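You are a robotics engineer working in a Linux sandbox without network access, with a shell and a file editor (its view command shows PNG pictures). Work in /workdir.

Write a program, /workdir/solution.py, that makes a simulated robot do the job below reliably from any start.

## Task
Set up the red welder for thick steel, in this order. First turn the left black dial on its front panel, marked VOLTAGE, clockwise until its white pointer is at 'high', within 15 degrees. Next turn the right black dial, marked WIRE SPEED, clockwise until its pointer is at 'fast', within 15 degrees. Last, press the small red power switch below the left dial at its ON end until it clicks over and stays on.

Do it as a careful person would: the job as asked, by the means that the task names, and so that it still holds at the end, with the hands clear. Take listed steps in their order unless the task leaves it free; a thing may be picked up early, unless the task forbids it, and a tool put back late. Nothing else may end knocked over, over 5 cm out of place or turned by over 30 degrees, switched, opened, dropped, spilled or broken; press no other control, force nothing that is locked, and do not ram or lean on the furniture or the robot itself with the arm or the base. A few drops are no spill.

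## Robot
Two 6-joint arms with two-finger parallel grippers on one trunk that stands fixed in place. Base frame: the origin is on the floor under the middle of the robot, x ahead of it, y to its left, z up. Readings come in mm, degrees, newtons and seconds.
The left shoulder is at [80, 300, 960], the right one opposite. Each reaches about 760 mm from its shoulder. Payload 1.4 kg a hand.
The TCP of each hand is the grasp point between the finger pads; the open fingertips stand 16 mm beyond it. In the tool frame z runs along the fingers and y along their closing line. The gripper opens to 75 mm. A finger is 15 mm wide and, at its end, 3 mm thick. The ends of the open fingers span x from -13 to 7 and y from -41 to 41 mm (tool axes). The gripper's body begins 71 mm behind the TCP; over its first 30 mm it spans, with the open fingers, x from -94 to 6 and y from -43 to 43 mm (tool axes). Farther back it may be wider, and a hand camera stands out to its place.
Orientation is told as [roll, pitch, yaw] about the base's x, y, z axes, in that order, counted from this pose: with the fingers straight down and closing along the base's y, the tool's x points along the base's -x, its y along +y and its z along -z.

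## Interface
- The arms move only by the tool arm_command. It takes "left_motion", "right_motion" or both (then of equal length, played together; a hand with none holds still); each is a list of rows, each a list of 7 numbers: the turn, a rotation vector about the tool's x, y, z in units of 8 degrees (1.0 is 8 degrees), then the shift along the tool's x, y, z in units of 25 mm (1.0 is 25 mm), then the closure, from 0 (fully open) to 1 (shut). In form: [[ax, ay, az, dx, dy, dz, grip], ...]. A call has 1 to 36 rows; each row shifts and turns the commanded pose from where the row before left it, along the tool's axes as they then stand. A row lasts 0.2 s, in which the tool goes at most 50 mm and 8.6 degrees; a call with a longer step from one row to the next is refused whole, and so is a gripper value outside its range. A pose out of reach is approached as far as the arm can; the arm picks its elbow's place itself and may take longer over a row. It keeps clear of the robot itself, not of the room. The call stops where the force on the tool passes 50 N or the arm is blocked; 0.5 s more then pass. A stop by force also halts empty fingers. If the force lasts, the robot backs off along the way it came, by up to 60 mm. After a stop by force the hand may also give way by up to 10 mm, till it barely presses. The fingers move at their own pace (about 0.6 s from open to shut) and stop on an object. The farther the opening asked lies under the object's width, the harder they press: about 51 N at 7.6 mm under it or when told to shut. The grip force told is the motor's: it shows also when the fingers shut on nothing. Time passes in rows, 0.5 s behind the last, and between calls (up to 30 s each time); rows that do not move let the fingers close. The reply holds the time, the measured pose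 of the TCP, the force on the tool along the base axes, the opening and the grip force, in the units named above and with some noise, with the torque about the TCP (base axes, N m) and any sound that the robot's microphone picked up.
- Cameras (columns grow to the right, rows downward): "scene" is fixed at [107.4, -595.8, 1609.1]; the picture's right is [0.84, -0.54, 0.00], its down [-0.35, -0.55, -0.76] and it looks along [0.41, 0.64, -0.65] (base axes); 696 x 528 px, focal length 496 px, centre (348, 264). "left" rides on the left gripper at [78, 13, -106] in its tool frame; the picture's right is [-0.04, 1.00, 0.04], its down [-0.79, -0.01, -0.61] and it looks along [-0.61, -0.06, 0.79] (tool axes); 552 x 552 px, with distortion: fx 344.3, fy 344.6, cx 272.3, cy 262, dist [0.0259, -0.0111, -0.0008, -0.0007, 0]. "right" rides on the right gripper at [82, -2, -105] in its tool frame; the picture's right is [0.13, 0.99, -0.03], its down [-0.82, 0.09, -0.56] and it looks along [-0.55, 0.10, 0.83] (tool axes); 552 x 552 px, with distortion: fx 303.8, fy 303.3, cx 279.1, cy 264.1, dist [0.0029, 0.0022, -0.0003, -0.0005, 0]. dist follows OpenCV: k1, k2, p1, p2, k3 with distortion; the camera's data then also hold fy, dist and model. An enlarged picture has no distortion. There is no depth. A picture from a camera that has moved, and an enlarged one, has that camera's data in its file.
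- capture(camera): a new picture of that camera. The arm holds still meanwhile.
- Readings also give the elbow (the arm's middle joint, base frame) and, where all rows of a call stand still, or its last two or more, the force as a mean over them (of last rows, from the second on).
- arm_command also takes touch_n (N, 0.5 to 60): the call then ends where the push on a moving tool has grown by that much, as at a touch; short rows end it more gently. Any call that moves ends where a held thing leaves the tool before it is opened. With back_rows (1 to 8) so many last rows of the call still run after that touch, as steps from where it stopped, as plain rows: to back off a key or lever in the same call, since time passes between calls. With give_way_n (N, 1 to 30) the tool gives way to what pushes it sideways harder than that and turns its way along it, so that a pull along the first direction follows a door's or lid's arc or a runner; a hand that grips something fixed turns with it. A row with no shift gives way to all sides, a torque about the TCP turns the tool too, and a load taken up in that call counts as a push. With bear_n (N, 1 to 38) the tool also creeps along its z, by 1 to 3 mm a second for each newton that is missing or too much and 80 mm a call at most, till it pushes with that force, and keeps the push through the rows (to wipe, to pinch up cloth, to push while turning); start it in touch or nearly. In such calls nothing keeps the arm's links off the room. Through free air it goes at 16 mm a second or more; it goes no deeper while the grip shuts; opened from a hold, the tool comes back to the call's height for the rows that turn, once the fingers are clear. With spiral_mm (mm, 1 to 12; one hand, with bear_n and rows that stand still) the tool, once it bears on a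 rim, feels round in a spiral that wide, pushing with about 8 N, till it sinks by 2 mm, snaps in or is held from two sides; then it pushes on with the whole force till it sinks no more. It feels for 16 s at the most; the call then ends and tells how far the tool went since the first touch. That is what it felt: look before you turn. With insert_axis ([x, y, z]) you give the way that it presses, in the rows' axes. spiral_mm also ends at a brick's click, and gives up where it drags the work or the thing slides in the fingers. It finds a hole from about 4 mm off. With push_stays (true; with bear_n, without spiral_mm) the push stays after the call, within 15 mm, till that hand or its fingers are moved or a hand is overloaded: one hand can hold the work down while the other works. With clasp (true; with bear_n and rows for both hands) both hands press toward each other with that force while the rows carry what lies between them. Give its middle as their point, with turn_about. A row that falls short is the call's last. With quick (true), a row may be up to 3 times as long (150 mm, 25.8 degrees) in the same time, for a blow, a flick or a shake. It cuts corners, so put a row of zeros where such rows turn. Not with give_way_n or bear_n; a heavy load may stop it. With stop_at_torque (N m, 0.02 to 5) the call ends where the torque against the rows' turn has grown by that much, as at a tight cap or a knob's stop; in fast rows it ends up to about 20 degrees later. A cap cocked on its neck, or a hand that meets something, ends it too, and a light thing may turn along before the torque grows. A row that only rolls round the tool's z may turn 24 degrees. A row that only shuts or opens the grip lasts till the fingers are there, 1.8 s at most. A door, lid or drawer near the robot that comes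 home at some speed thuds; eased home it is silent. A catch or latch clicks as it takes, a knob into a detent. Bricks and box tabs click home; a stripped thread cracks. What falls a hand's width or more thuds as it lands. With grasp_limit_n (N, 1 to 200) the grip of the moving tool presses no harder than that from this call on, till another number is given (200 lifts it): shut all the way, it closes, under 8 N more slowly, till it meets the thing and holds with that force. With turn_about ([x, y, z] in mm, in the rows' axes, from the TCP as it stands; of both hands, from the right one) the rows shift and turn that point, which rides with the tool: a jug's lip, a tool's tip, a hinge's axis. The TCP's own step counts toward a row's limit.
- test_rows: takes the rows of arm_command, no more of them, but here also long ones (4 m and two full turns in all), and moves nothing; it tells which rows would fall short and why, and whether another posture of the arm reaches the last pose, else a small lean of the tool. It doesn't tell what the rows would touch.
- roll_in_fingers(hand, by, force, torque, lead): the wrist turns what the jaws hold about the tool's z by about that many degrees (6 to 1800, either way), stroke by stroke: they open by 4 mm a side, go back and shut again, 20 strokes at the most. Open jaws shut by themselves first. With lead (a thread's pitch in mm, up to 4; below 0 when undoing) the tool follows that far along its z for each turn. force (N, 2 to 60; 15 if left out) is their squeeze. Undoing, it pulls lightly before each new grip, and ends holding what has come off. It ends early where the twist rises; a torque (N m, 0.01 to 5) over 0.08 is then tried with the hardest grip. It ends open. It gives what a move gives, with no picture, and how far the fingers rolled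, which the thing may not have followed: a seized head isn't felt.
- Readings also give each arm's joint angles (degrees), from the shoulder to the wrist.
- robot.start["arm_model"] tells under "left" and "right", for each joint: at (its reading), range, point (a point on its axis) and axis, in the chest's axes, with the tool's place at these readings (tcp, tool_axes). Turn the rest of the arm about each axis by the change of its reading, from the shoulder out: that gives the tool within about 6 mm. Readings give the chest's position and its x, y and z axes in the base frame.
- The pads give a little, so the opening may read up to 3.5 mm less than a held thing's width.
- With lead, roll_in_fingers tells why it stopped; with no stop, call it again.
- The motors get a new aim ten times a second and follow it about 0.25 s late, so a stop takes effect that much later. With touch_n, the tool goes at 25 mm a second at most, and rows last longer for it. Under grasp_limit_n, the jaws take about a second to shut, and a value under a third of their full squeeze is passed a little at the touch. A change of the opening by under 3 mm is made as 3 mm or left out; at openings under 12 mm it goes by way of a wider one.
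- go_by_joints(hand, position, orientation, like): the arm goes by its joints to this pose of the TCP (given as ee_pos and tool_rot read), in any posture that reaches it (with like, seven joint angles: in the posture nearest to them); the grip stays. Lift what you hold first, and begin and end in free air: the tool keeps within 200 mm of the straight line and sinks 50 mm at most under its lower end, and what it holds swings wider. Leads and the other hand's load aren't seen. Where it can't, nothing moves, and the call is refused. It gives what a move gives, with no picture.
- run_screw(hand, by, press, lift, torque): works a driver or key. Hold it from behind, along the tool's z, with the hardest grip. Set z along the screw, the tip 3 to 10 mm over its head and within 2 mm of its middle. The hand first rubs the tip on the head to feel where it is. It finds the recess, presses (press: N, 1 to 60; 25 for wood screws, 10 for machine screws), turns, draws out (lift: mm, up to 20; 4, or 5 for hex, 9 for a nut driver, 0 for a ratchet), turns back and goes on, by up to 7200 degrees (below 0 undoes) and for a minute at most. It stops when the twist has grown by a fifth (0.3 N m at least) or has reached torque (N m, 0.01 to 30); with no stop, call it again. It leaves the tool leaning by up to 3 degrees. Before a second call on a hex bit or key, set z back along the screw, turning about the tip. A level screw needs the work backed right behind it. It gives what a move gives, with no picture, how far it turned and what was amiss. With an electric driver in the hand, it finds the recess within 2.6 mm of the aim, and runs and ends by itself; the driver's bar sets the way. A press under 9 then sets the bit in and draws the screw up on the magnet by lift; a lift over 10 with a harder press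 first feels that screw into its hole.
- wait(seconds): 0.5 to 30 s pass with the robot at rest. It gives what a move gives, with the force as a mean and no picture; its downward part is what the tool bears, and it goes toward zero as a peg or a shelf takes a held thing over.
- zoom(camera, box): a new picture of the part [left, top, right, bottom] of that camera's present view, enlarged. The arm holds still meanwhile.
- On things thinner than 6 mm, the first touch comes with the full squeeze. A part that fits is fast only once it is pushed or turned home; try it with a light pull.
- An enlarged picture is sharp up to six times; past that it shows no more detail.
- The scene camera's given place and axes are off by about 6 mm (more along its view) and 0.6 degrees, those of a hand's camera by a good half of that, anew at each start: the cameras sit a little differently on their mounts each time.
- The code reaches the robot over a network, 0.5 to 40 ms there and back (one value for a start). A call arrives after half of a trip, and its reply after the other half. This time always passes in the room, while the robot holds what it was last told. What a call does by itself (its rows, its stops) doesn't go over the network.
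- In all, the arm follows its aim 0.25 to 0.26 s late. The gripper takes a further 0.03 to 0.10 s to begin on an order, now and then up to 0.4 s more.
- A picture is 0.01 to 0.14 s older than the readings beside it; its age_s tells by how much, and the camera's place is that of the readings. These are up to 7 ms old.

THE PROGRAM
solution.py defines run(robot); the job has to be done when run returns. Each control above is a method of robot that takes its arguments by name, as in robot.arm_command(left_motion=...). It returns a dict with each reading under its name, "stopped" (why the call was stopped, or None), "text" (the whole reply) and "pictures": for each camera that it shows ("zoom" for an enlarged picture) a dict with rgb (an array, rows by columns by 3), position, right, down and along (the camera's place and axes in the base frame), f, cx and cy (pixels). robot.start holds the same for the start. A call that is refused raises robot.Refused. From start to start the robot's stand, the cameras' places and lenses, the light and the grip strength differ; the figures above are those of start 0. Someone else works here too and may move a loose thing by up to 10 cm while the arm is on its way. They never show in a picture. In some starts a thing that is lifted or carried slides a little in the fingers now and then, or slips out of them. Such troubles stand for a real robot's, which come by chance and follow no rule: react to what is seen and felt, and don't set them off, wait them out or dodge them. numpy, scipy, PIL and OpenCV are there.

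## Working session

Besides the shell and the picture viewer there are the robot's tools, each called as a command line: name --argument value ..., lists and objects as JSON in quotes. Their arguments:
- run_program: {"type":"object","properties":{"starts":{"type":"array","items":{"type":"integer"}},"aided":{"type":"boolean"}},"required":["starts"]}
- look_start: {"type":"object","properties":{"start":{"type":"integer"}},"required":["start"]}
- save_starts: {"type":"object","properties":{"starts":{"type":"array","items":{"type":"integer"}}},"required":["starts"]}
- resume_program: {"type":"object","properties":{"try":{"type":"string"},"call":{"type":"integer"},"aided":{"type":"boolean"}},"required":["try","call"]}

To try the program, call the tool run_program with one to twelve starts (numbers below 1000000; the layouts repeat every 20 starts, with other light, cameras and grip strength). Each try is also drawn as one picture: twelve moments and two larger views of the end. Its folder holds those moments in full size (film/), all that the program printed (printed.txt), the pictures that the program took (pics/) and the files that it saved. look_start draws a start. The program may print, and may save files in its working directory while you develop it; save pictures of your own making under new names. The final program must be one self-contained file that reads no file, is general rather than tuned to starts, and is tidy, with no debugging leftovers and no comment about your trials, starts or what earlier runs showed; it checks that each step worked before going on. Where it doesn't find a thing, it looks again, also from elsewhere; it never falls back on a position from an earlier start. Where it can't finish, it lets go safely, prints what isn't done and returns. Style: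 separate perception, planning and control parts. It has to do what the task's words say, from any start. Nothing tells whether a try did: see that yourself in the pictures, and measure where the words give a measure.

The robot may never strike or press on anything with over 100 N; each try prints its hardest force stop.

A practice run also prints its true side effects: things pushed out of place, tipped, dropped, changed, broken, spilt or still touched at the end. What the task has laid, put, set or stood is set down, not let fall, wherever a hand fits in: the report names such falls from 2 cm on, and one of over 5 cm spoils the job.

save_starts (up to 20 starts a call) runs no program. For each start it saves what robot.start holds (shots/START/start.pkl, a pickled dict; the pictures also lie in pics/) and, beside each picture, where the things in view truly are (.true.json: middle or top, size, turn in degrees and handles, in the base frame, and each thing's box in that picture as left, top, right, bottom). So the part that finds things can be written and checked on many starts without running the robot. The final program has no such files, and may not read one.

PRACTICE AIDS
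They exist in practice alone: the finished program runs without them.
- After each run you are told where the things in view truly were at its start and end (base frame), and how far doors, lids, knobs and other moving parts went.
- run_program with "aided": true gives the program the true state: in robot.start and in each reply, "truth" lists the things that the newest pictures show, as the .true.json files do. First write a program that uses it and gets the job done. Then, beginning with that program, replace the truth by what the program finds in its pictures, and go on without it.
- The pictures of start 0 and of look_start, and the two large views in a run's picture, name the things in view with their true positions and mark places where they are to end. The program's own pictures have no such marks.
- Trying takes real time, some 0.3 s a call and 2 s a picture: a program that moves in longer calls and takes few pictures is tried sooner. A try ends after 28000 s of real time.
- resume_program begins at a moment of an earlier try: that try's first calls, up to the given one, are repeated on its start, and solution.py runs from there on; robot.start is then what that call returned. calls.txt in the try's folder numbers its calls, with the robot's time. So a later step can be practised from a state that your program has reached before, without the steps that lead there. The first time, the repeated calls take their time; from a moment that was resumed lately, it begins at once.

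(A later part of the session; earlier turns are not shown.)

View /workdir/pics/m0.png

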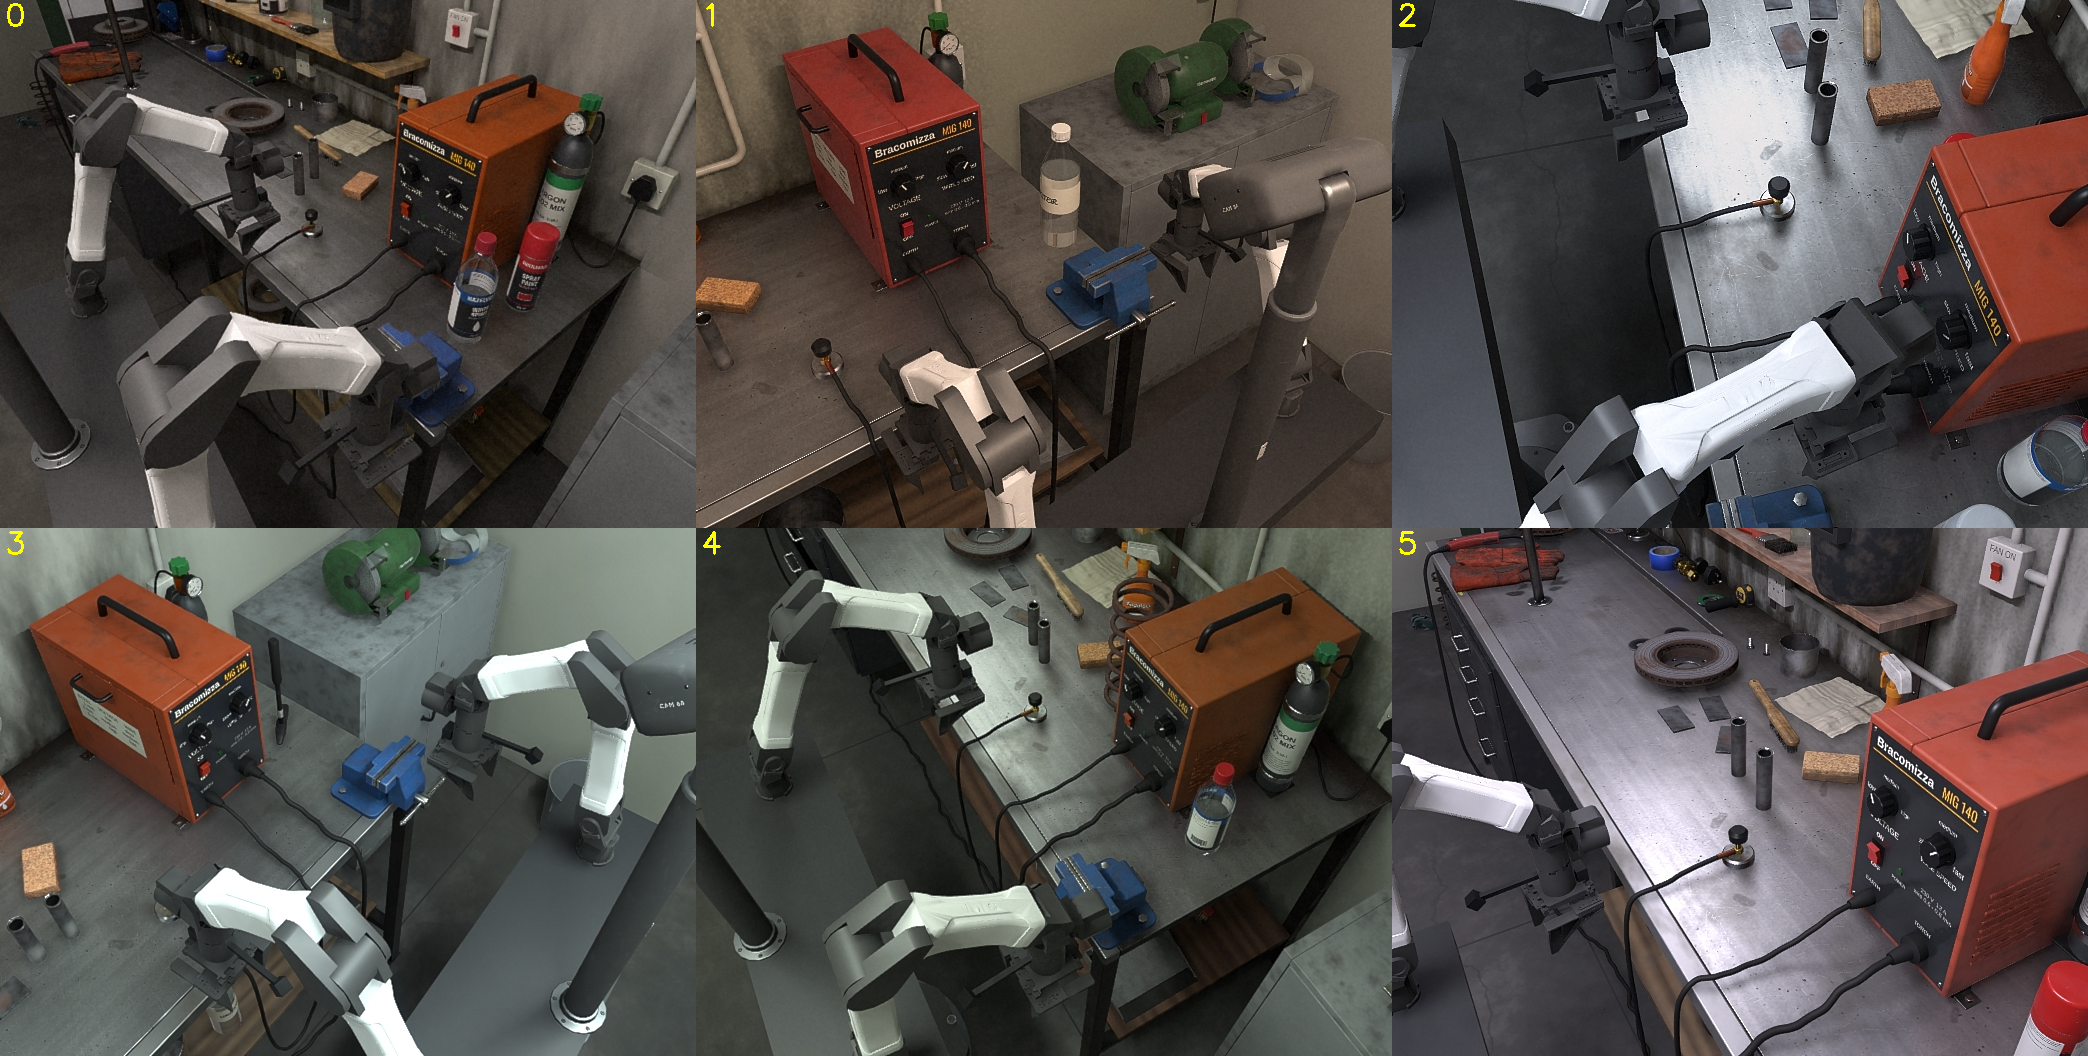

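View /workdir/pics/m6.png

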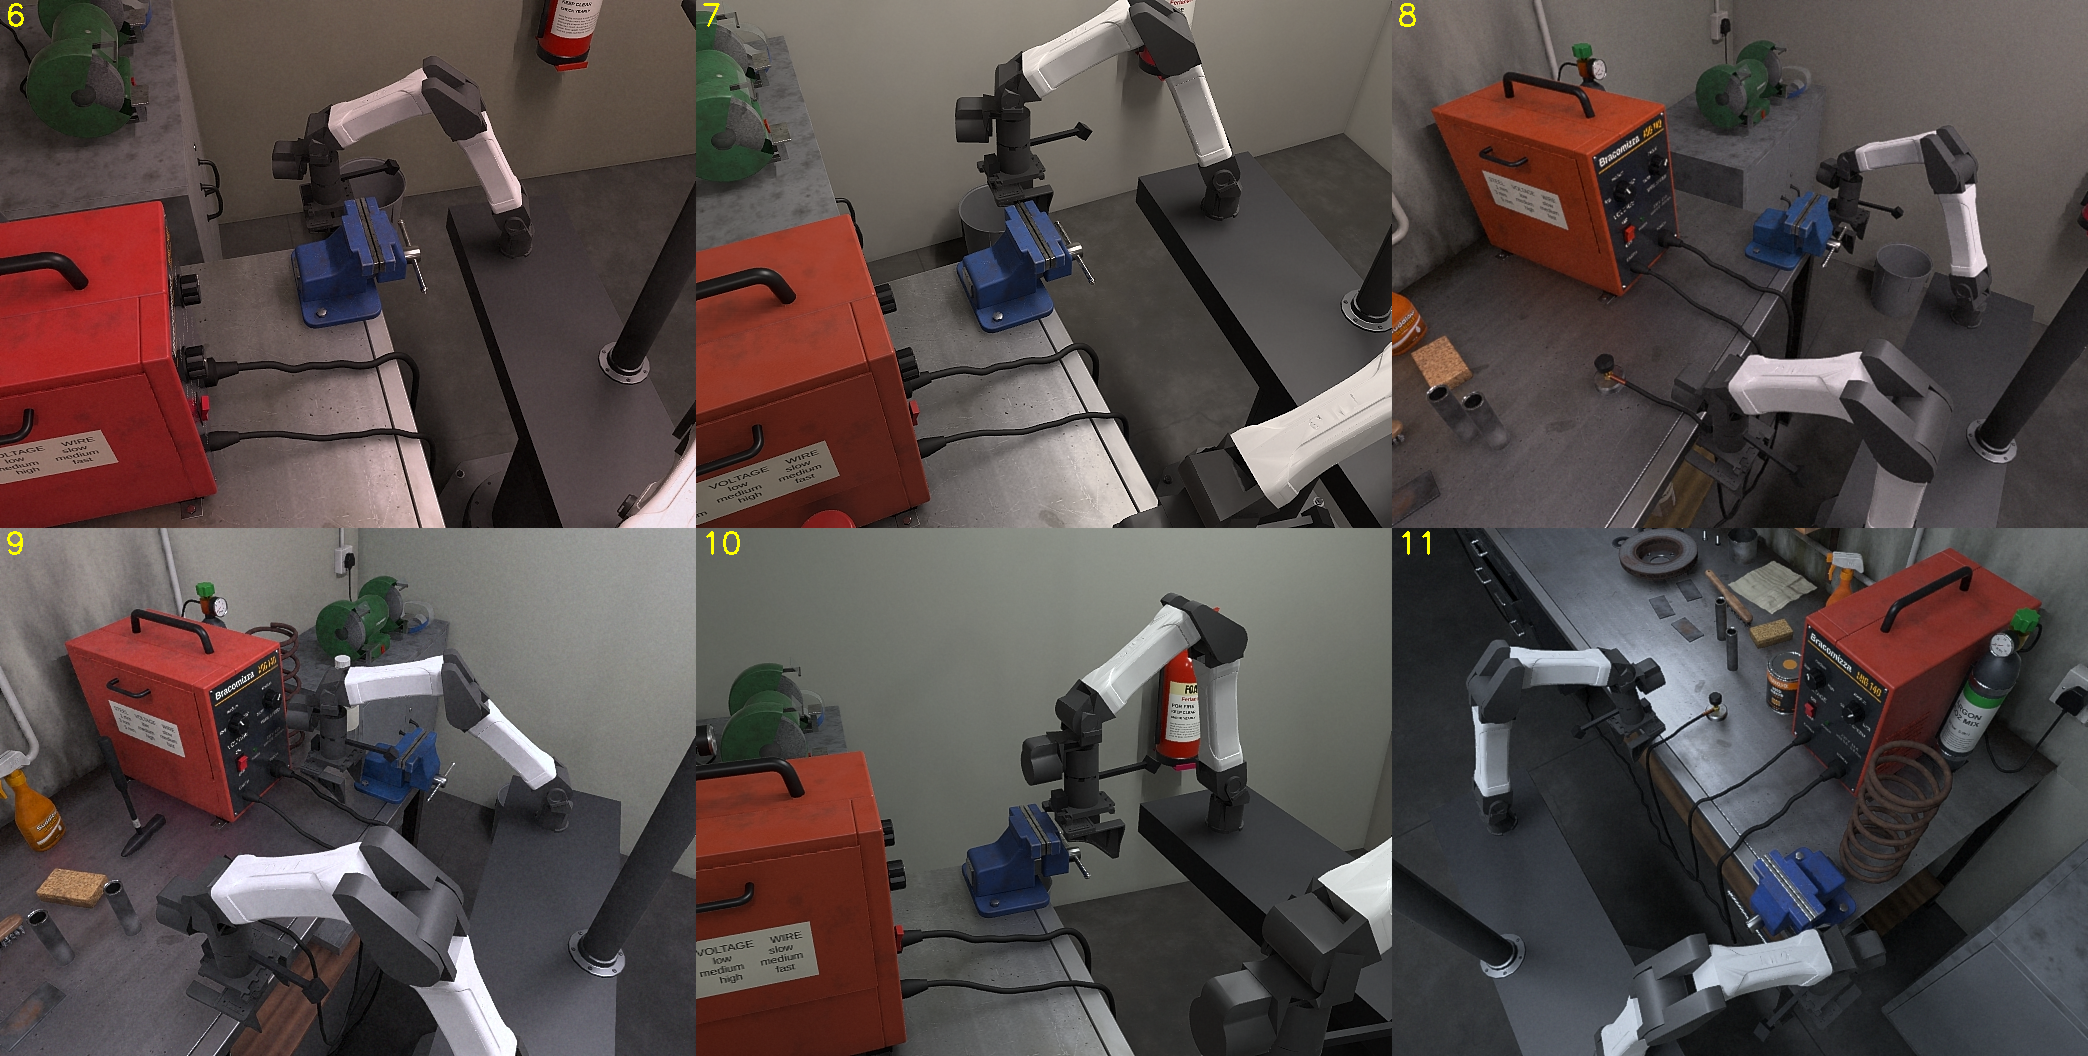

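View /workdir/pics/m12.png

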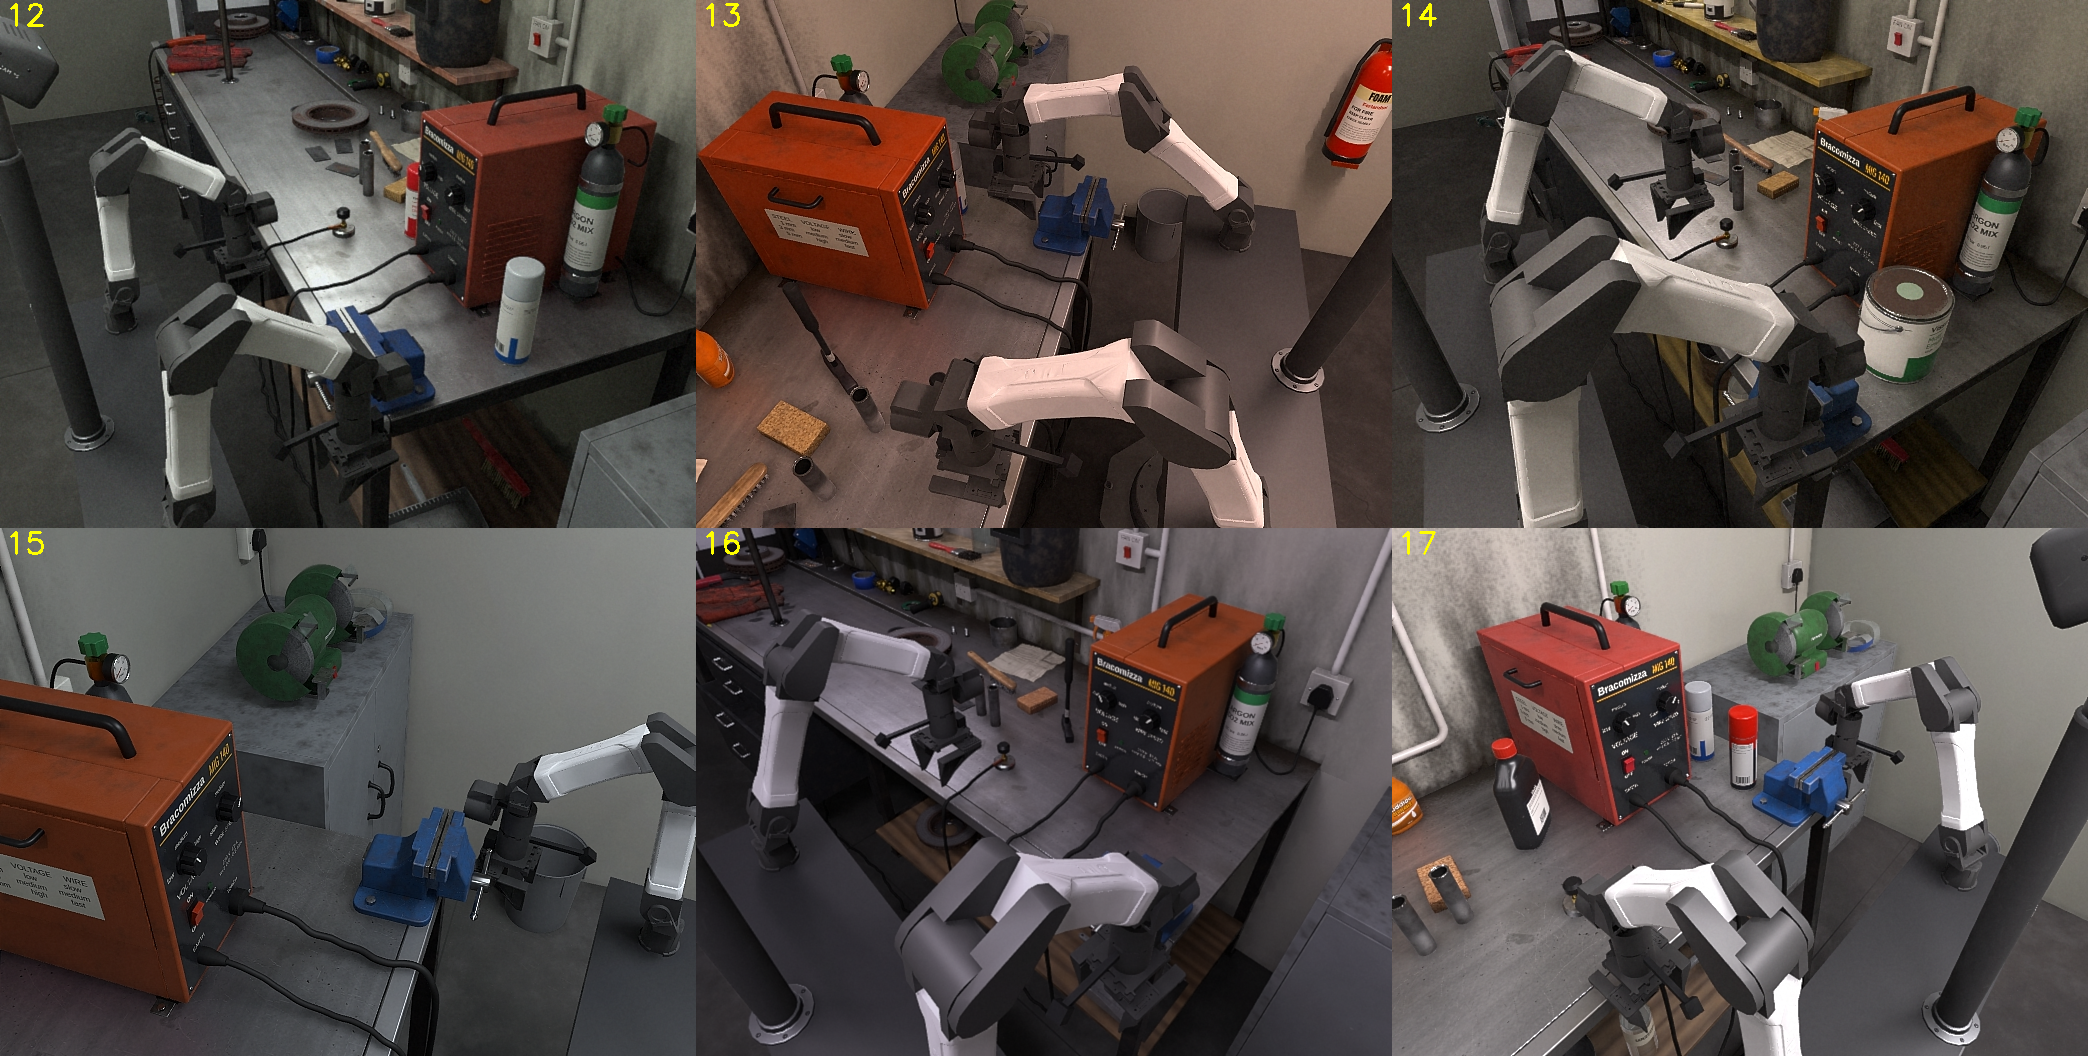

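```bash
cd /workdir && python3 -c "
import json,pickle,numpy as np
for i in range(20):
    t=json.load(open(f'shots/{i}/pics/000_scene.true.json'))['things']
    s=pickle.load(open(f'shots/{i}/start.pkl','rb'))
    print(i, s['left_ee_pos'],s['right_ee_pos'],s['pictures']['scene']['position'],s['pictures']['scene']['f'],s['chest position'])
    for x in t:
        if x['name'] in('voltage dial','wire speed dial','welder power switch'): print('   ',x['name'],x['centre'],x['pivot'],x['axis'],x['now'],x['shut_open'],x.get('box'))
    print('    ',[(x['name'],x['centre'],x.get('foot_top_z')) for x in t if x['name'] not in('voltage dial','wire speed dial','welder power switch','lid','vice screw bar','earth lead')])
"
```

```text
0 [393.4, 300.6, 894.2] [306.0, -299.7, 884.2] [ 107.4 -595.8 1609.1] 495.8 [0.1, 0.1, 960.1]
    voltage dial [698.0, 70.0, 1094.0] [711.0, 71.0, 1094.0] [0.99, 0.12, 0.0] -30.0 [-90.0, 90.0] [400, 162, 421, 183]
    wire speed dial [711.0, -36.0, 1094.0] [724.0, -35.0, 1094.0] [0.99, 0.12, 0.0] 40.0 [-120.0, 120.0] [438, 183, 462, 206]
    welder power switch [704.0, 75.0, 1002.0] [708.0, 76.0, 1002.0] [-0.12, 0.99, 0.0] -12.0 [-12.0, 12.0] [401, 202, 410, 217]
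     [('vice jaw', [472.0, -225.0, 925.0], None), ('magnetic earth clamp', [578.0, 280.0, 889.0], [857.0, 921.0]), ('short steel tube', [646.0, 458.0, 915.0], [857.0, 973.0]), ('short steel tube', [726.0, 513.0, 915.0], [857.0, 973.0]), ('white spirit bottle', [678.0, -171.0, 975.0], [857.0, 1093.0]), ('steel practice plate', [654.0, 602.0, 859.0], [857.0, 862.0]), ('sanding block', [799.0, 381.0, 871.0], [857.0, 886.0])]
1 [302.4, 298.5, 889.5] [378.8, -409.3, 884.0] [-306.2  548.6 1961.6] 708.1 [0.1, -0.2, 960.0]
    voltage dial [688.0, 110.0, 1186.0] [702.0, 109.0, 1186.0] [1.0, -0.06, 0.0] -30.0 [-90.0, 90.0] [194, 173, 221, 200]
    wire speed dial [680.0, -6.0, 1186.0] [694.0, -7.0, 1186.0] [1.0, -0.06, 0.0] 40.0 [-120.0, 120.0] [250, 153, 276, 179]
    welder power switch [695.0, 115.0, 1085.0] [699.0, 114.0, 1086.0] [0.06, 1.0, 0.0] -12.0 [-12.0, 12.0] [206, 221, 218, 237]
     [('vice jaw', [388.0, -162.0, 1001.0], None), ('magnetic earth clamp', [600.0, 359.0, 962.0], [928.0, 997.0]), ('water bottle', [638.0, -220.0, 1069.0], [928.0, 1210.0])]
2 [399.3, 297.2, 884.9] [485.6, -197.5, 877.6] [ 356.  -384.9 1730.2] 725.3 [0.0, -0.0, 959.9]
    voltage dial [657.0, -84.0, 1053.0] [670.0, -86.0, 1053.0] [0.99, -0.1, 0.0] -30.0 [-90.0, 90.0] [510, 223, 544, 262]
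    wire speed dial [647.0, -186.0, 1053.0] [659.0, -188.0, 1053.0] [0.99, -0.1, 0.0] 40.0 [-120.0, 120.0] [543, 309, 580, 350]
    welder power switch [664.0, -80.0, 964.0] [667.0, -81.0, 965.0] [0.1, 0.99, 0.0] -12.0 [-12.0, 12.0] [505, 265, 517, 289]
     [('vice jaw', [384.0, -314.0, 890.0], None), ('spray can', [605.0, -371.0, 908.0], [825.0, 991.0]), ('magnetic earth clamp', [588.0, 138.0, 856.0], [825.0, 887.0]), ('white spirit bottle', [744.0, -323.0, 938.0], [825.0, 1052.0]), ('short steel tube', [699.0, 232.0, 881.0], [825.0, 937.0]), ('short steel tube', [726.0, 330.0, 881.0], [825.0, 937.0]), ('steel practice plate', [726.0, 424.0, 827.0], [825.0, 830.0]), ('penetrating oil can', [803.0, 46.0, 900.0], [825.0, 976.0]), ('wire spool door', [857.0, -45.0, 1044.0], None)]
3 [396.7, 299.4, 885.1] [306.7, -300.4, 884.8] [ -27.5  604.7 1979.3] 725.3 [-0.1, -0.2, 960.0]
    voltage dial [714.0, 31.0, 1043.0] [727.0, 30.0, 1043.0] [1.0, -0.03, 0.0] -30.0 [-90.0, 90.0] [188, 195, 212, 219]
    wire speed dial [711.0, -72.0, 1043.0] [723.0, -72.0, 1043.0] [1.0, -0.03, 0.0] 40.0 [-120.0, 120.0] [229, 164, 252, 187]
    welder power switch [721.0, 35.0, 953.0] [724.0, 35.0, 954.0] [0.03, 1.0, 0.0] -12.0 [-12.0, 12.0] [200, 234, 210, 249]
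     [('vice jaw', [456.0, -218.0, 879.0], None), ('magnetic earth clamp', [630.0, 249.0, 845.0], [814.0, 875.0]), ('short steel tube', [743.0, 385.0, 870.0], [814.0, 926.0]), ('short steel tube', [755.0, 450.0, 870.0], [814.0, 926.0]), ('steel practice plate', [735.0, 546.0, 816.0], [814.0, 818.0])]
4 [397.8, 300.5, 885.1] [305.5, -300.5, 884.3] [ 149.5 -695.5 2005.4] 725.3 [-0.2, 0.1, 960.0]
    voltage dial [711.0, 64.0, 1034.0] [723.0, 65.0, 1034.0] [1.0, 0.04, 0.0] -30.0 [-90.0, 90.0] [426, 150, 447, 173]
    wire speed dial [715.0, -37.0, 1034.0] [728.0, -37.0, 1034.0] [1.0, 0.04, 0.0] 40.0 [-120.0, 120.0] [458, 186, 480, 210]
    welder power switch [717.0, 69.0, 945.0] [720.0, 69.0, 946.0] [-0.04, 1.0, 0.0] -12.0 [-12.0, 12.0] [427, 184, 437, 200]
     [('vice jaw', [476.0, -201.0, 872.0], None), ('magnetic earth clamp', [611.0, 272.0, 838.0], [807.0, 868.0]), ('short steel tube', [712.0, 416.0, 863.0], [807.0, 918.0]), ('short steel tube', [718.0, 481.0, 863.0], [807.0, 918.0]), ('steel practice plate', [734.0, 567.0, 810.0], [807.0, 812.0]), ('sanding block', [829.0, 359.0, 821.0], [807.0, 835.0]), ('rusty coil spring', [829.0, 223.0, 951.0], [807.0, 1094.0])]
5 [304.2, 299.8, 883.9] [293.0, -377.1, 884.1] [ 196.3 -605.5 1835.1] 725.3 [0.0, -0.0, 960.0]
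    voltage dial [756.0, 15.0, 1191.0] [771.0, 15.0, 1191.0] [1.0, 0.0, 0.0] -30.0 [-90.0, 90.0] [474, 257, 507, 291]
    wire speed dial [757.0, -102.0, 1191.0] [771.0, -102.0, 1191.0] [1.0, 0.0, 0.0] 40.0 [-120.0, 120.0] [527, 304, 564, 341]
    welder power switch [764.0, 20.0, 1090.0] [767.0, 20.0, 1090.0] [0.0, 1.0, 0.0] -12.0 [-12.0, 12.0] [475, 314, 489, 337]
     [('magnetic earth clamp', [652.0, 258.0, 967.0], [932.0, 1002.0])]
6 [236.4, 462.8, 1034.3] [378.7, -408.2, 884.6] [ 548.6  607.9 1949. ] 725.3 [-0.0, 0.2, 960.0]
    voltage dial [655.0, 104.0, 1199.0] [670.0, 104.0, 1199.0] [1.0, 0.04, 0.0] -30.0 [-90.0, 90.0] [182, 345, 208, 383]
    wire speed dial [660.0, -13.0, 1199.0] [674.0, -13.0, 1199.0] [1.0, 0.04, 0.0] 40.0 [-120.0, 120.0] [177, 274, 202, 309]
    welder power switch [662.0, 109.0, 1097.0] [666.0, 109.0, 1098.0] [-0.04, 1.0, 0.0] -12.0 [-12.0, 12.0] [200, 396, 209, 421]
     [('vice jaw', [383.0, -200.0, 1013.0], None), ('magnetic earth clamp', [542.0, 344.0, 974.0], [938.0, 1009.0])]
7 [396.6, 299.6, 884.6] [378.6, -408.9, 884.9] [ 695.7  528.9 1753.6] 725.3 [-0.1, 0.1, 959.9]
    voltage dial [686.0, 24.0, 1083.0] [699.0, 24.0, 1083.0] [1.0, 0.04, 0.0] -30.0 [-90.0, 90.0] [200, 347, 224, 385]
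    wire speed dial [690.0, -82.0, 1083.0] [703.0, -81.0, 1083.0] [1.0, 0.04, 0.0] 40.0 [-120.0, 120.0] [178, 283, 201, 315]
    welder power switch [692.0, 29.0, 991.0] [695.0, 29.0, 992.0] [-0.04, 1.0, 0.0] -12.0 [-12.0, 12.0] [213, 400, 224, 426]
     [('vice jaw', [441.0, -251.0, 915.0], None), ('magnetic earth clamp', [582.0, 240.0, 879.0], [848.0, 911.0]), ('short steel tube', [663.0, 411.0, 905.0], [848.0, 963.0]), ('steel practice plate', [701.0, 537.0, 850.0], [848.0, 852.0])]
8 [305.4, 301.7, 886.7] [378.4, -409.7, 886.1] [ 130.1  621.5 1693.6] 462.3 [0.0, -0.0, 959.9]
    voltage dial [733.0, 70.0, 1189.0] [747.0, 71.0, 1189.0] [1.0, 0.07, 0.0] -30.0 [-90.0, 90.0] [221, 179, 245, 204]
    wire speed dial [742.0, -47.0, 1189.0] [756.0, -46.0, 1189.0] [1.0, 0.07, 0.0] 40.0 [-120.0, 120.0] [256, 154, 277, 177]
    welder power switch [740.0, 76.0, 1088.0] [744.0, 76.0, 1089.0] [-0.07, 1.0, 0.0] -12.0 [-12.0, 12.0] [233, 226, 243, 242]
     [('vice jaw', [472.0, -242.0, 1004.0], None), ('magnetic earth clamp', [612.0, 305.0, 965.0], [930.0, 1000.0]), ('short steel tube', [694.0, 495.0, 993.0], [930.0, 1057.0])]
9 [397.6, 304.1, 887.4] [488.9, -198.3, 886.8] [ 155.   581.3 1596.5] 489.0 [-0.1, 0.0, 959.9]
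    voltage dial [665.0, -69.0, 1084.0] [678.0, -70.0, 1084.0] [0.99, -0.11, 0.0] -30.0 [-90.0, 90.0] [228, 184, 250, 207]
    wire speed dial [654.0, -174.0, 1084.0] [667.0, -176.0, 1084.0] [0.99, -0.11, 0.0] 40.0 [-120.0, 120.0] [262, 161, 282, 182]
    welder power switch [672.0, -64.0, 992.0] [676.0, -65.0, 993.0] [0.11, 0.99, 0.0] -12.0 [-12.0, 12.0] [238, 228, 248, 243]
     [('vice jaw', [380.0, -305.0, 915.0], None), ('water bottle', [582.0, -361.0, 977.0], [848.0, 1107.0]), ('magnetic earth clamp', [596.0, 162.0, 880.0], [848.0, 912.0]), ('water bottle cap', [582.0, -361.0, 1102.0], [1094.0, 1110.0]), ('short steel tube', [704.0, 273.0, 906.0], [848.0, 964.0]), ('rusty coil spring', [758.0, -350.0, 998.0], [848.0, 1148.0]), ('short steel tube', [767.0, 364.0, 906.0], [848.0, 964.0]), ('steel practice plate', [741.0, 458.0, 850.0], [848.0, 853.0])]
10 [393.8, 299.6, 893.2] [308.3, -300.6, 885.1] [ 830.7  647.4 1536.8] 725.3 [-0.2, -0.0, 959.9]
    voltage dial [705.0, -91.0, 1043.0] [718.0, -92.0, 1043.0] [1.0, -0.09, 0.0] -30.0 [-90.0, 90.0] [191, 331, 211, 363]
    wire speed dial [696.0, -193.0, 1043.0] [709.0, -194.0, 1043.0] [1.0, -0.09, 0.0] 40.0 [-120.0, 120.0] [184, 291, 199, 319]
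    welder power switch [712.0, -87.0, 954.0] [716.0, -87.0, 954.0] [0.09, 1.0, 0.0] -12.0 [-12.0, 12.0] [198, 397, 208, 423]
     [('vice jaw', [433.0, -324.0, 880.0], None), ('magnetic earth clamp', [634.0, 132.0, 845.0], [814.0, 876.0]), ('short steel tube', [738.0, 223.0, 870.0], [814.0, 926.0])]
11 [395.4, 302.2, 894.9] [377.6, -411.2, 885.8] [ 200.4 -501.2 1869.3] 488.5 [0.1, 0.2, 959.9]
    voltage dial [736.0, 26.0, 1157.0] [750.0, 26.0, 1157.0] [1.0, 0.01, 0.0] -30.0 [-90.0, 90.0] [412, 139, 434, 163]
    wire speed dial [737.0, -87.0, 1157.0] [751.0, -87.0, 1157.0] [1.0, 0.01, 0.0] 40.0 [-120.0, 120.0] [449, 172, 473, 197]
    welder power switch [743.0, 31.0, 1058.0] [747.0, 31.0, 1059.0] [-0.01, 1.0, 0.0] -12.0 [-12.0, 12.0] [413, 175, 422, 190]
     [('vice jaw', [464.0, -259.0, 977.0], None), ('magnetic earth clamp', [634.0, 261.0, 939.0], [905.0, 973.0]), ('rusty coil spring', [686.0, -270.0, 1065.0], [905.0, 1224.0]), ('short steel tube', [771.0, 380.0, 967.0], [905.0, 1028.0]), ('wood varnish tin', [820.0, 196.0, 965.0], [905.0, 1025.0])]
12 [305.1, 300.5, 886.7] [306.1, -301.6, 883.8] [  32.2 -985.1 1781.7] 673.4 [-0.1, 0.0, 960.0]
    voltage dial [712.0, 113.0, 1176.0] [727.0, 112.0, 1176.0] [1.0, -0.05, 0.0] -30.0 [-90.0, 90.0] [418, 161, 437, 182]
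    wire speed dial [706.0, -2.0, 1176.0] [720.0, -2.0, 1176.0] [1.0, -0.05, 0.0] 40.0 [-120.0, 120.0] [444, 183, 465, 206]
    welder power switch [720.0, 118.0, 1076.0] [724.0, 118.0, 1076.0] [0.05, 1.0, 0.0] -12.0 [-12.0, 12.0] [421, 205, 430, 221]
     [('vice jaw', [419.0, -159.0, 993.0], None), ('magnetic earth clamp', [624.0, 358.0, 955.0], [920.0, 989.0])]
13 [396.6, 297.7, 884.9] [499.2, -301.0, 876.6] [ 284.   547.  1658.8] 517.4 [0.1, -0.1, 960.0]
    voltage dial [634.0, -45.0, 1045.0] [646.0, -46.0, 1045.0] [1.0, -0.04, 0.0] -30.0 [-90.0, 90.0] [219, 202, 239, 225]
    wire speed dial [630.0, -146.0, 1045.0] [643.0, -147.0, 1045.0] [1.0, -0.04, 0.0] 40.0 [-120.0, 120.0] [242, 167, 260, 189]
    welder power switch [640.0, -41.0, 957.0] [644.0, -41.0, 958.0] [0.04, 1.0, 0.0] -12.0 [-12.0, 12.0] [231, 243, 238, 259]
     [('vice jaw', [379.0, -290.0, 884.0], None), ('spray can', [701.0, -298.0, 902.0], [820.0, 984.0]), ('magnetic earth clamp', [552.0, 170.0, 850.0], [820.0, 880.0]), ('short steel tube', [648.0, 249.0, 875.0], [820.0, 930.0]), ('short steel tube', [675.0, 369.0, 875.0], [820.0, 930.0]), ('steel practice plate', [712.0, 446.0, 822.0], [820.0, 824.0]), ('sanding block', [774.0, 291.0, 833.0], [820.0, 847.0]), ('pein hammer', [760.0, 170.0, 944.0], [820.0, 1069.0]), ('steel practice plate', [666.0, 564.0, 822.0], [820.0, 824.0]), ('wire brush', [815.0, 476.0, 838.0], [820.0, 857.0])]
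14 [397.0, 298.4, 885.5] [307.0, -300.1, 884.5] [ 144.6 -639.6 1523. ] 531.9 [0.1, 0.1, 960.1]
    voltage dial [640.0, 73.0, 1038.0] [653.0, 75.0, 1038.0] [0.99, 0.12, 0.0] -30.0 [-90.0, 90.0] [422, 173, 445, 196]
    wire speed dial [652.0, -28.0, 1038.0] [664.0, -27.0, 1038.0] [0.99, 0.12, 0.0] 40.0 [-120.0, 120.0] [459, 197, 484, 222]
    welder power switch [646.0, 79.0, 949.0] [649.0, 79.0, 950.0] [-0.12, 0.99, 0.0] -12.0 [-12.0, 12.0] [424, 216, 433, 232]
     [('magnetic earth clamp', [525.0, 275.0, 841.0], [810.0, 872.0]), ('vice jaw', [423.0, -210.0, 875.0], None), ('short steel tube', [617.0, 401.0, 866.0], [810.0, 922.0]), ('short steel tube', [644.0, 486.0, 866.0], [810.0, 922.0]), ('steel practice plate', [612.0, 573.0, 813.0], [810.0, 815.0]), ('paint tin', [665.0, -161.0, 883.0], [810.0, 956.0]), ('sanding block', [751.0, 442.0, 824.0], [810.0, 838.0])]
15 [236.9, 463.3, 1034.4] [304.6, -300.5, 884.1] [ 217.4  705.1 1876.2] 725.3 [-0.0, 0.1, 960.0]
    voltage dial [699.0, 142.0, 1194.0] [713.0, 144.0, 1194.0] [0.99, 0.11, 0.0] -30.0 [-90.0, 90.0] [176, 314, 208, 348]
    wire speed dial [712.0, 26.0, 1194.0] [726.0, 27.0, 1194.0] [0.99, 0.11, 0.0] 40.0 [-120.0, 120.0] [215, 263, 243, 294]
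    welder power switch [705.0, 149.0, 1092.0] [709.0, 149.0, 1092.0] [-0.11, 0.99, 0.0] -12.0 [-12.0, 12.0] [191, 373, 204, 398]
     [('vice jaw', [448.0, -181.0, 1007.0], None), ('magnetic earth clamp', [568.0, 375.0, 968.0], [933.0, 1003.0])]
16 [397.0, 299.6, 884.7] [304.4, -300.4, 884.3] [  13.3 -499.6 1595.8] 515.2 [0.0, -0.0, 960.0]
    voltage dial [688.0, 84.0, 1046.0] [701.0, 85.0, 1046.0] [0.99, 0.11, 0.0] -30.0 [-90.0, 90.0] [400, 161, 421, 183]
    wire speed dial [700.0, -18.0, 1046.0] [712.0, -17.0, 1046.0] [0.99, 0.11, 0.0] 40.0 [-120.0, 120.0] [442, 180, 465, 203]
    welder power switch [694.0, 89.0, 957.0] [697.0, 89.0, 958.0] [-0.11, 0.99, 0.0] -12.0 [-12.0, 12.0] [401, 201, 410, 215]
     [('magnetic earth clamp', [574.0, 287.0, 848.0], [818.0, 879.0]), ('vice jaw', [469.0, -199.0, 883.0], None), ('short steel tube', [666.0, 438.0, 874.0], [818.0, 930.0]), ('short steel tube', [668.0, 504.0, 874.0], [818.0, 930.0]), ('pein hammer', [790.0, 295.0, 944.0], [818.0, 1070.0]), ('steel practice plate', [654.0, 595.0, 820.0], [818.0, 822.0]), ('sanding block', [812.0, 440.0, 832.0], [818.0, 846.0])]
17 [305.9, 302.5, 885.3] [378.5, -407.5, 885.2] [ -49.4  515.5 1628.3] 481.7 [0.1, 0.0, 960.0]
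    voltage dial [666.0, 41.0, 1152.0] [680.0, 42.0, 1152.0] [1.0, 0.01, 0.0] -30.0 [-90.0, 90.0] [220, 183, 245, 207]
    wire speed dial [667.0, -72.0, 1152.0] [681.0, -72.0, 1152.0] [1.0, 0.01, 0.0] 40.0 [-120.0, 120.0] [264, 163, 286, 185]
    welder power switch [673.0, 47.0, 1054.0] [676.0, 47.0, 1055.0] [-0.01, 1.0, 0.0] -12.0 [-12.0, 12.0] [232, 229, 242, 245]
     [('vice jaw', [395.0, -246.0, 972.0], None), ('magnetic earth clamp', [562.0, 277.0, 934.0], [900.0, 968.0]), ('spray can', [584.0, -214.0, 992.0], [900.0, 1084.0]), ('spray can', [752.0, -237.0, 992.0], [900.0, 1084.0]), ('short steel tube', [704.0, 432.0, 962.0], [900.0, 1024.0]), ('short steel tube', [688.0, 505.0, 962.0], [900.0, 1024.0])]
18 [241.0, 466.6, 1032.9] [377.8, -409.6, 885.6] [ 185.7  577.4 1943.8] 466.7 [-0.2, -0.2, 960.0]
    voltage dial [709.0, 96.0, 1203.0] [723.0, 97.0, 1203.0] [0.99, 0.11, 0.0] -30.0 [-90.0, 90.0] [229, 170, 250, 193]
    wire speed dial [722.0, -22.0, 1203.0] [736.0, -20.0, 1203.0] [0.99, 0.11, 0.0] 40.0 [-120.0, 120.0] [257, 135, 277, 157]
    welder power switch [716.0, 102.0, 1100.0] [720.0, 102.0, 1101.0] [-0.11, 0.99, 0.0] -12.0 [-12.0, 12.0] [242, 207, 250, 222]
     [('vice jaw', [455.0, -228.0, 1015.0], None), ('magnetic earth clamp', [579.0, 331.0, 976.0], [940.0, 1011.0]), ('short steel tube', [683.0, 470.0, 1005.0], [940.0, 1069.0])]
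19 [398.4, 302.4, 885.6] [378.0, -409.3, 884.5] [ 176.  -654.5 1648.9] 508.3 [-0.2, -0.1, 960.1]
    voltage dial [663.0, 37.0, 1062.0] [675.0, 37.0, 1062.0] [1.0, 0.02, 0.0] -30.0 [-90.0, 90.0] [425, 164, 444, 186]
    wire speed dial [664.0, -66.0, 1062.0] [677.0, -66.0, 1062.0] [1.0, 0.02, 0.0] 40.0 [-120.0, 120.0] [453, 193, 475, 216]
    welder power switch [669.0, 42.0, 973.0] [672.0, 42.0, 973.0] [-0.02, 1.0, 0.0] -12.0 [-12.0, 12.0] [425, 202, 433, 217]
     [('magnetic earth clamp', [568.0, 251.0, 864.0], [833.0, 895.0]), ('vice jaw', [417.0, -225.0, 898.0], None), ('short steel tube', [677.0, 447.0, 889.0], [833.0, 945.0]), ('short steel tube', [714.0, 349.0, 889.0], [833.0, 945.0]), ('water bottle', [669.0, -246.0, 958.0], [833.0, 1084.0]), ('steel practice plate', [695.0, 543.0, 835.0], [833.0, 838.0]), ('water bottle cap', [669.0, -246.0, 1080.0], [1072.0, 1087.0]), ('sanding block', [806.0, 357.0, 847.0], [833.0, 861.0])]
```

```bash
cd /workdir && cat > solution.py <<'EOF'
import numpy as np
def run(robot):
    print(robot.start.keys())
    print(robot.start['truth'])
    T=robot.start['truth']
    things=T['things'] if isinstance(T,dict) and 'things' in T else T
    b=np.array([t['box'] for t in things if t['name'] in('voltage dial','wire speed dial','welder power switch') and 'box' in t]) if isinstance(things,list) else None
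    print(b)
    r=robot.zoom(camera='scene',box=[160,110,310,290])
    print(r['text'], {k:(v if k!='rgb' else v.shape) for k,v in r['pictures']['zoom'].items()})
    r=robot.zoom(camera='scene',box=[175,135,290,222])
    print(r['text'], {k:(v if k!='rgb' else v.shape) for k,v in r['pictures']['zoom'].items()})
    r=robot.zoom(camera='left',box=[130,130,400,400])
    print(r['text'], {k:(v if k!='rgb' else v.shape) for k,v in r['pictures']['zoom'].items()})
    r=robot.capture(camera='left')
    print(r['text'], r.keys())
    r=robot.test_rows(left_motion=[[0,0,0,0,0,-8,0]])
    print(r['text'], r.keys())
    r=robot.arm_command(left_motion=[[0,0,0,0,0,-1,0]]*8)
    print(r['text'], r.keys(), r['pictures'].keys())
    print([a for a in dir(robot) if not a.startswith('_')])
EOF
```

```text
(no output)
```

run_program --starts '[1]' --aided true

```text
start 1: the program ran to its end; ended at 2 s after 6 calls; force stops 0; side effects: none; picture: runs/002_start1/film.png
truly, at the start (base frame, mm): voltage dial middle [688.0, 110.0, 1186.0], turned to -30.0 degrees (shut -90.0, open 90.0); wire speed dial middle [680.0, -6.0, 1186.0], turned to 40.0 degrees (shut -120.0, open 120.0); welder power switch middle [695.0, 115.0, 1085.0], turned to -12.0 degrees (shut -12.0, open 12.0); earth lead middle [414.0, 253.0, 723.0]; vice jaw middle [388.0, -162.0, 1001.0], slid to -0.0 (shut 0.0, open 84.0); vice screw bar middle [309.0, -157.0, 976.0], turned to -0.0 degrees (shut 0.0, open 200.0); magnetic earth clamp middle [600.0, 359.0, 962.0], turned -94.0 degrees; water bottle middle [638.0, -220.0, 1069.0], turned 177.0 degrees
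truly, at the end (base frame, mm): voltage dial middle [688.0, 110.0, 1186.0], turned to -30.0 degrees (shut -90.0, open 90.0); wire speed dial middle [680.0, -6.0, 1186.0], turned to 40.0 degrees (shut -120.0, open 120.0); welder power switch middle [695.0, 115.0, 1085.0], turned to -12.0 degrees (shut -12.0, open 12.0); vice jaw middle [388.0, -162.0, 1001.0], slid to -0.0 (shut 0.0, open 84.0); vice screw bar middle [309.0, -157.0, 976.0], turned to -0.0 degrees (shut 0.0, open 200.0); magnetic earth clamp middle [600.0, 359.0, 962.0], turned -94.0 degrees; earth lead middle [414.0, 253.0, 723.0]; water bottle middle [638.0, -220.0, 1069.0], turned 177.0 degrees
truly, parts that move: voltage dial turns from -90 (shut) to 90 (open) degrees: -30 at the start, -30 to -30 on the way, -30 at the end; wire speed dial turns from -120 (shut) to 120 (open) degrees: 40 at the start, 40 to 40 on the way, 40 at the end; welder power switch turns from -12 (shut) to 12 (open) degrees: -12 at the start, -12 to -12 on the way, -12 at the end; vice jaw slides from 0 (shut) to 84 (open) mm: -0 at the start, -0 to -0 on the way, -0 at the end; vice screw bar turns from 0 (shut) to 200 (open) degrees: -0 at the start, -0 to -0 on the way, -0 at the end
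7.2, 'cx': 679.5, 'cy': 451.7, 'age_s': 0.048, 'rgb': (528, 696, 3)}
6.05 times; it has an f, cx and cy of its own {'position': array([-306.2,  548.6, 1961.6]), 'right': array([-0.6137, -0.7895,  0.    ]), 'down': array([-0.5353,  0.4161, -0.7351]), 'along': array([ 0.5804, -0.4511, -0.6779]), 'f': 4285.8, 'cx': 1047.0, 'cy': 781.5, 'age_s': 0.045, 'rgb': (528, 696, 3)}
2.05 times; it has an f, cx and cy of its own {'position': array([ 216.5,  306.4, 1000.5]), 'right': array([0.0205, 0.9997, 0.0121]), 'down': array([ 0.7782, -0.0235,  0.6275]), 'along': array([ 0.6276, -0.0035, -0.7785]), 'f': 647.7, 'cx': 306.7, 'cy': 274.6, 'age_s': 0.033, 'rgb': (552, 552, 3)}
taken dict_keys(['stopped', 'text', 'taken', 'truth', 'pictures'])
left hand would fall short: row 1 (row 1: joint 4 at its end (1 is at the shoulder); short by 58.0 mm and 0.0 degrees; no clear posture reaches the last pose from here; it does with the tool turned by [0.0, -15.0, 0.0] degrees about the base axes) dict_keys(['stopped', 'text', 'left hand would fall short', 'truth', 'pictures'])
t: 1.9
left_ee_pos: [303.4, 298.9, 1031.4]
left_tool_rot: [-0.2, 0.5, -0.4]
left_contact_force: [-5.4, -0.6, -3.8]
left_wrist_torque: [0.06, -0.08, 0.04]
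left_opening: 74.9
left_gripper_force: 0.1
left_joint angles: [0.2, 4.7, 0.0, 88.0, 87.7, 89.8, -0.3]
left_elbow: [102.0, 300.0, 1223.1]
left hand out of reach, approached as far as the arm can: row 6 (row 6: joint 4 at its end (1 is at the shoulder); short by 9.0 mm and 0.0 degrees)
right_ee_pos: [378.9, -409.2, 884.0]
right_tool_rot: [-0.4, -0.1, 0.6]
right_contact_force: [0.8, 0.4, 1.0]
right_wrist_torque: [0.0, 0.01, 0.0]
right_opening: 74.9
right_gripper_force: 0.1
right_joint angles: [-16.5, 26.1, 0.0, 94.4, 59.3, 90.4, -17.1]
right_elbow: [191.1, -339.0, 1196.7]
left joints allow a turn about the tool's z of: [110.0, -110.0]
chest position: [0.1, -0.2, 960.0]
chest axes: [[1.0, 0.0, 0.0], [0.0, 1.0, 0.0], [0.0, 0.0, 1.0]] dict_keys(['stopped', 'text', 't', 'left_ee_pos', 'left_tool_rot', 'left_contact_force', 'left_wrist_torque', 'left_opening', 'left_gripper_force', 'left_joint angles', 'left_elbow', 'left hand out of reach, approached as far as the arm can', 'right_ee_pos', 'right_tool_rot', 'right_contact_force', 'right_wrist_torque', 'right_opening', 'right_gripper_force', 'right_joint angles', 'right_elbow', "left joints allow a turn about the tool's z of", 'chest position', 'chest axes', 'truth', 'pictures']) dict_keys([])
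['Refused', 'start']
```

```bash
cd /workdir && ls -R runs/002_start1 | head -40; cut -c1-600 runs/002_start1/printed.txt | head -12; cat runs/002_start1/calls.txt
```

```text
runs/002_start1:
calls.txt
film
film.png
pics
printed.txt
solution.py

runs/002_start1/film:
00_0s.png
01_0s.png
02_0s.png
03_0s.png
04_0s.png
05_0s.png
06_2s.png
07_2s.png
08_2s.png
09_2s.png
10_2s.png
11_2s.png

runs/002_start1/pics:
000_left.json
000_left.png
000_right.json
000_right.png
000_scene.json
000_scene.png
001_zoom.json
001_zoom.png
002_zoom.json
002_zoom.png
003_zoom.json
003_zoom.png
004_left.json
004_left.png
dict_keys(['stopped', 'text', 't', 'left_ee_pos', 'left_tool_rot', 'left_contact_force', 'left_wrist_torque', 'left_opening', 'left_gripper_force', 'left_joint angles', 'left_elbow', 'right_ee_pos', 'right_tool_rot', 'right_contact_force', 'right_wrist_torque', 'right_opening', 'right_gripper_force', 'right_joint angles', 'right_elbow', 'chest position', 'chest axes', 'truth', 'pictures', 'arm_model'])
[{'name': 'voltage dial', 'centre': [688.0, 110.0, 1186.0], 'handles': [[687.0, 110.0, 1186.0]], 'moves': 'turns', 'axis': [1.0, -0.06, 0.0], 'pivot': [702.0, 109.0, 1186.0], 'now': -30.0, 'shut_open': [-90.0, 90.0]}, {'name': 'wire speed dial', 'centre': [680.0, -6.0, 1186.0], 'handles': [[680.0, -6.0, 1186.0]], 'moves': 'turns', 'axis': [1.0, -0.06, 0.0], 'pivot': [694.0, -7.0, 1186.0], 'now': 40.0, 'shut_open': [-120.0, 120.0]}, {'name': 'welder power switch', 'centre': [695.0, 115.0, 1085.0], 'handles': [[692.0, 115.0, 1084.0]], 'moves': 'turns', 'axis': [0.06, 1.0, 0.0], 'pivot': [699.0, 
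[]
2.93 times; it has an f, cx and cy of its own {'position': array([-306.2,  548.6, 1961.6]), 'right': array([-0.6137, -0.7895,  0.    ]), 'down': array([-0.5353,  0.4161, -0.7351]), 'along': array([ 0.5804, -0.4511, -0.6779]), 'f': 2077.2, 'cx': 679.5, 'cy': 451.7, 'age_s': 0.048, 'rgb': (528, 696, 3)}
6.05 times; it has an f, cx and cy of its own {'position': array([-306.2,  548.6, 1961.6]), 'right': array([-0.6137, -0.7895,  0.    ]), 'down': array([-0.5353,  0.4161, -0.7351]), 'along': array([ 0.5804, -0.4511, -0.6779]), 'f': 4285.8, 'cx': 1047.0, 'cy': 781.5, 'age_s': 0.045, 'rgb': (528, 696, 3)}
2.05 times; it has an f, cx and cy of its own {'position': array([ 216.5,  306.4, 1000.5]), 'right': array([0.0205, 0.9997, 0.0121]), 'down': array([ 0.7782, -0.0235,  0.6275]), 'along': array([ 0.6276, -0.0035, -0.7785]), 'f': 647.7, 'cx': 306.7, 'cy': 274.6, 'age_s': 0.033, 'rgb': (552, 552, 3)}
taken dict_keys(['stopped', 'text', 'taken', 'truth', 'pictures'])
left hand would fall short: row 1 (row 1: joint 4 at its end (1 is at the shoulder); short by 58.0 mm and 0.0 degrees; no clear posture reaches the last pose from here; it does with the tool turned by [0.0, -15.0, 0.0] degrees about the base axes) dict_keys(['stopped', 'text', 'left hand would fall short', 'truth', 'pictures'])
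t: 1.9
left_ee_pos: [303.4, 298.9, 1031.4]
left_tool_rot: [-0.2, 0.5, -0.4]
left_contact_force: [-5.4, -0.6, -3.8]
1 0.1 s zoom
2 0.1 s zoom
3 0.1 s zoom
4 0.1 s capture
5 0.2 s test_rows
6 1.9 s arm_command
```

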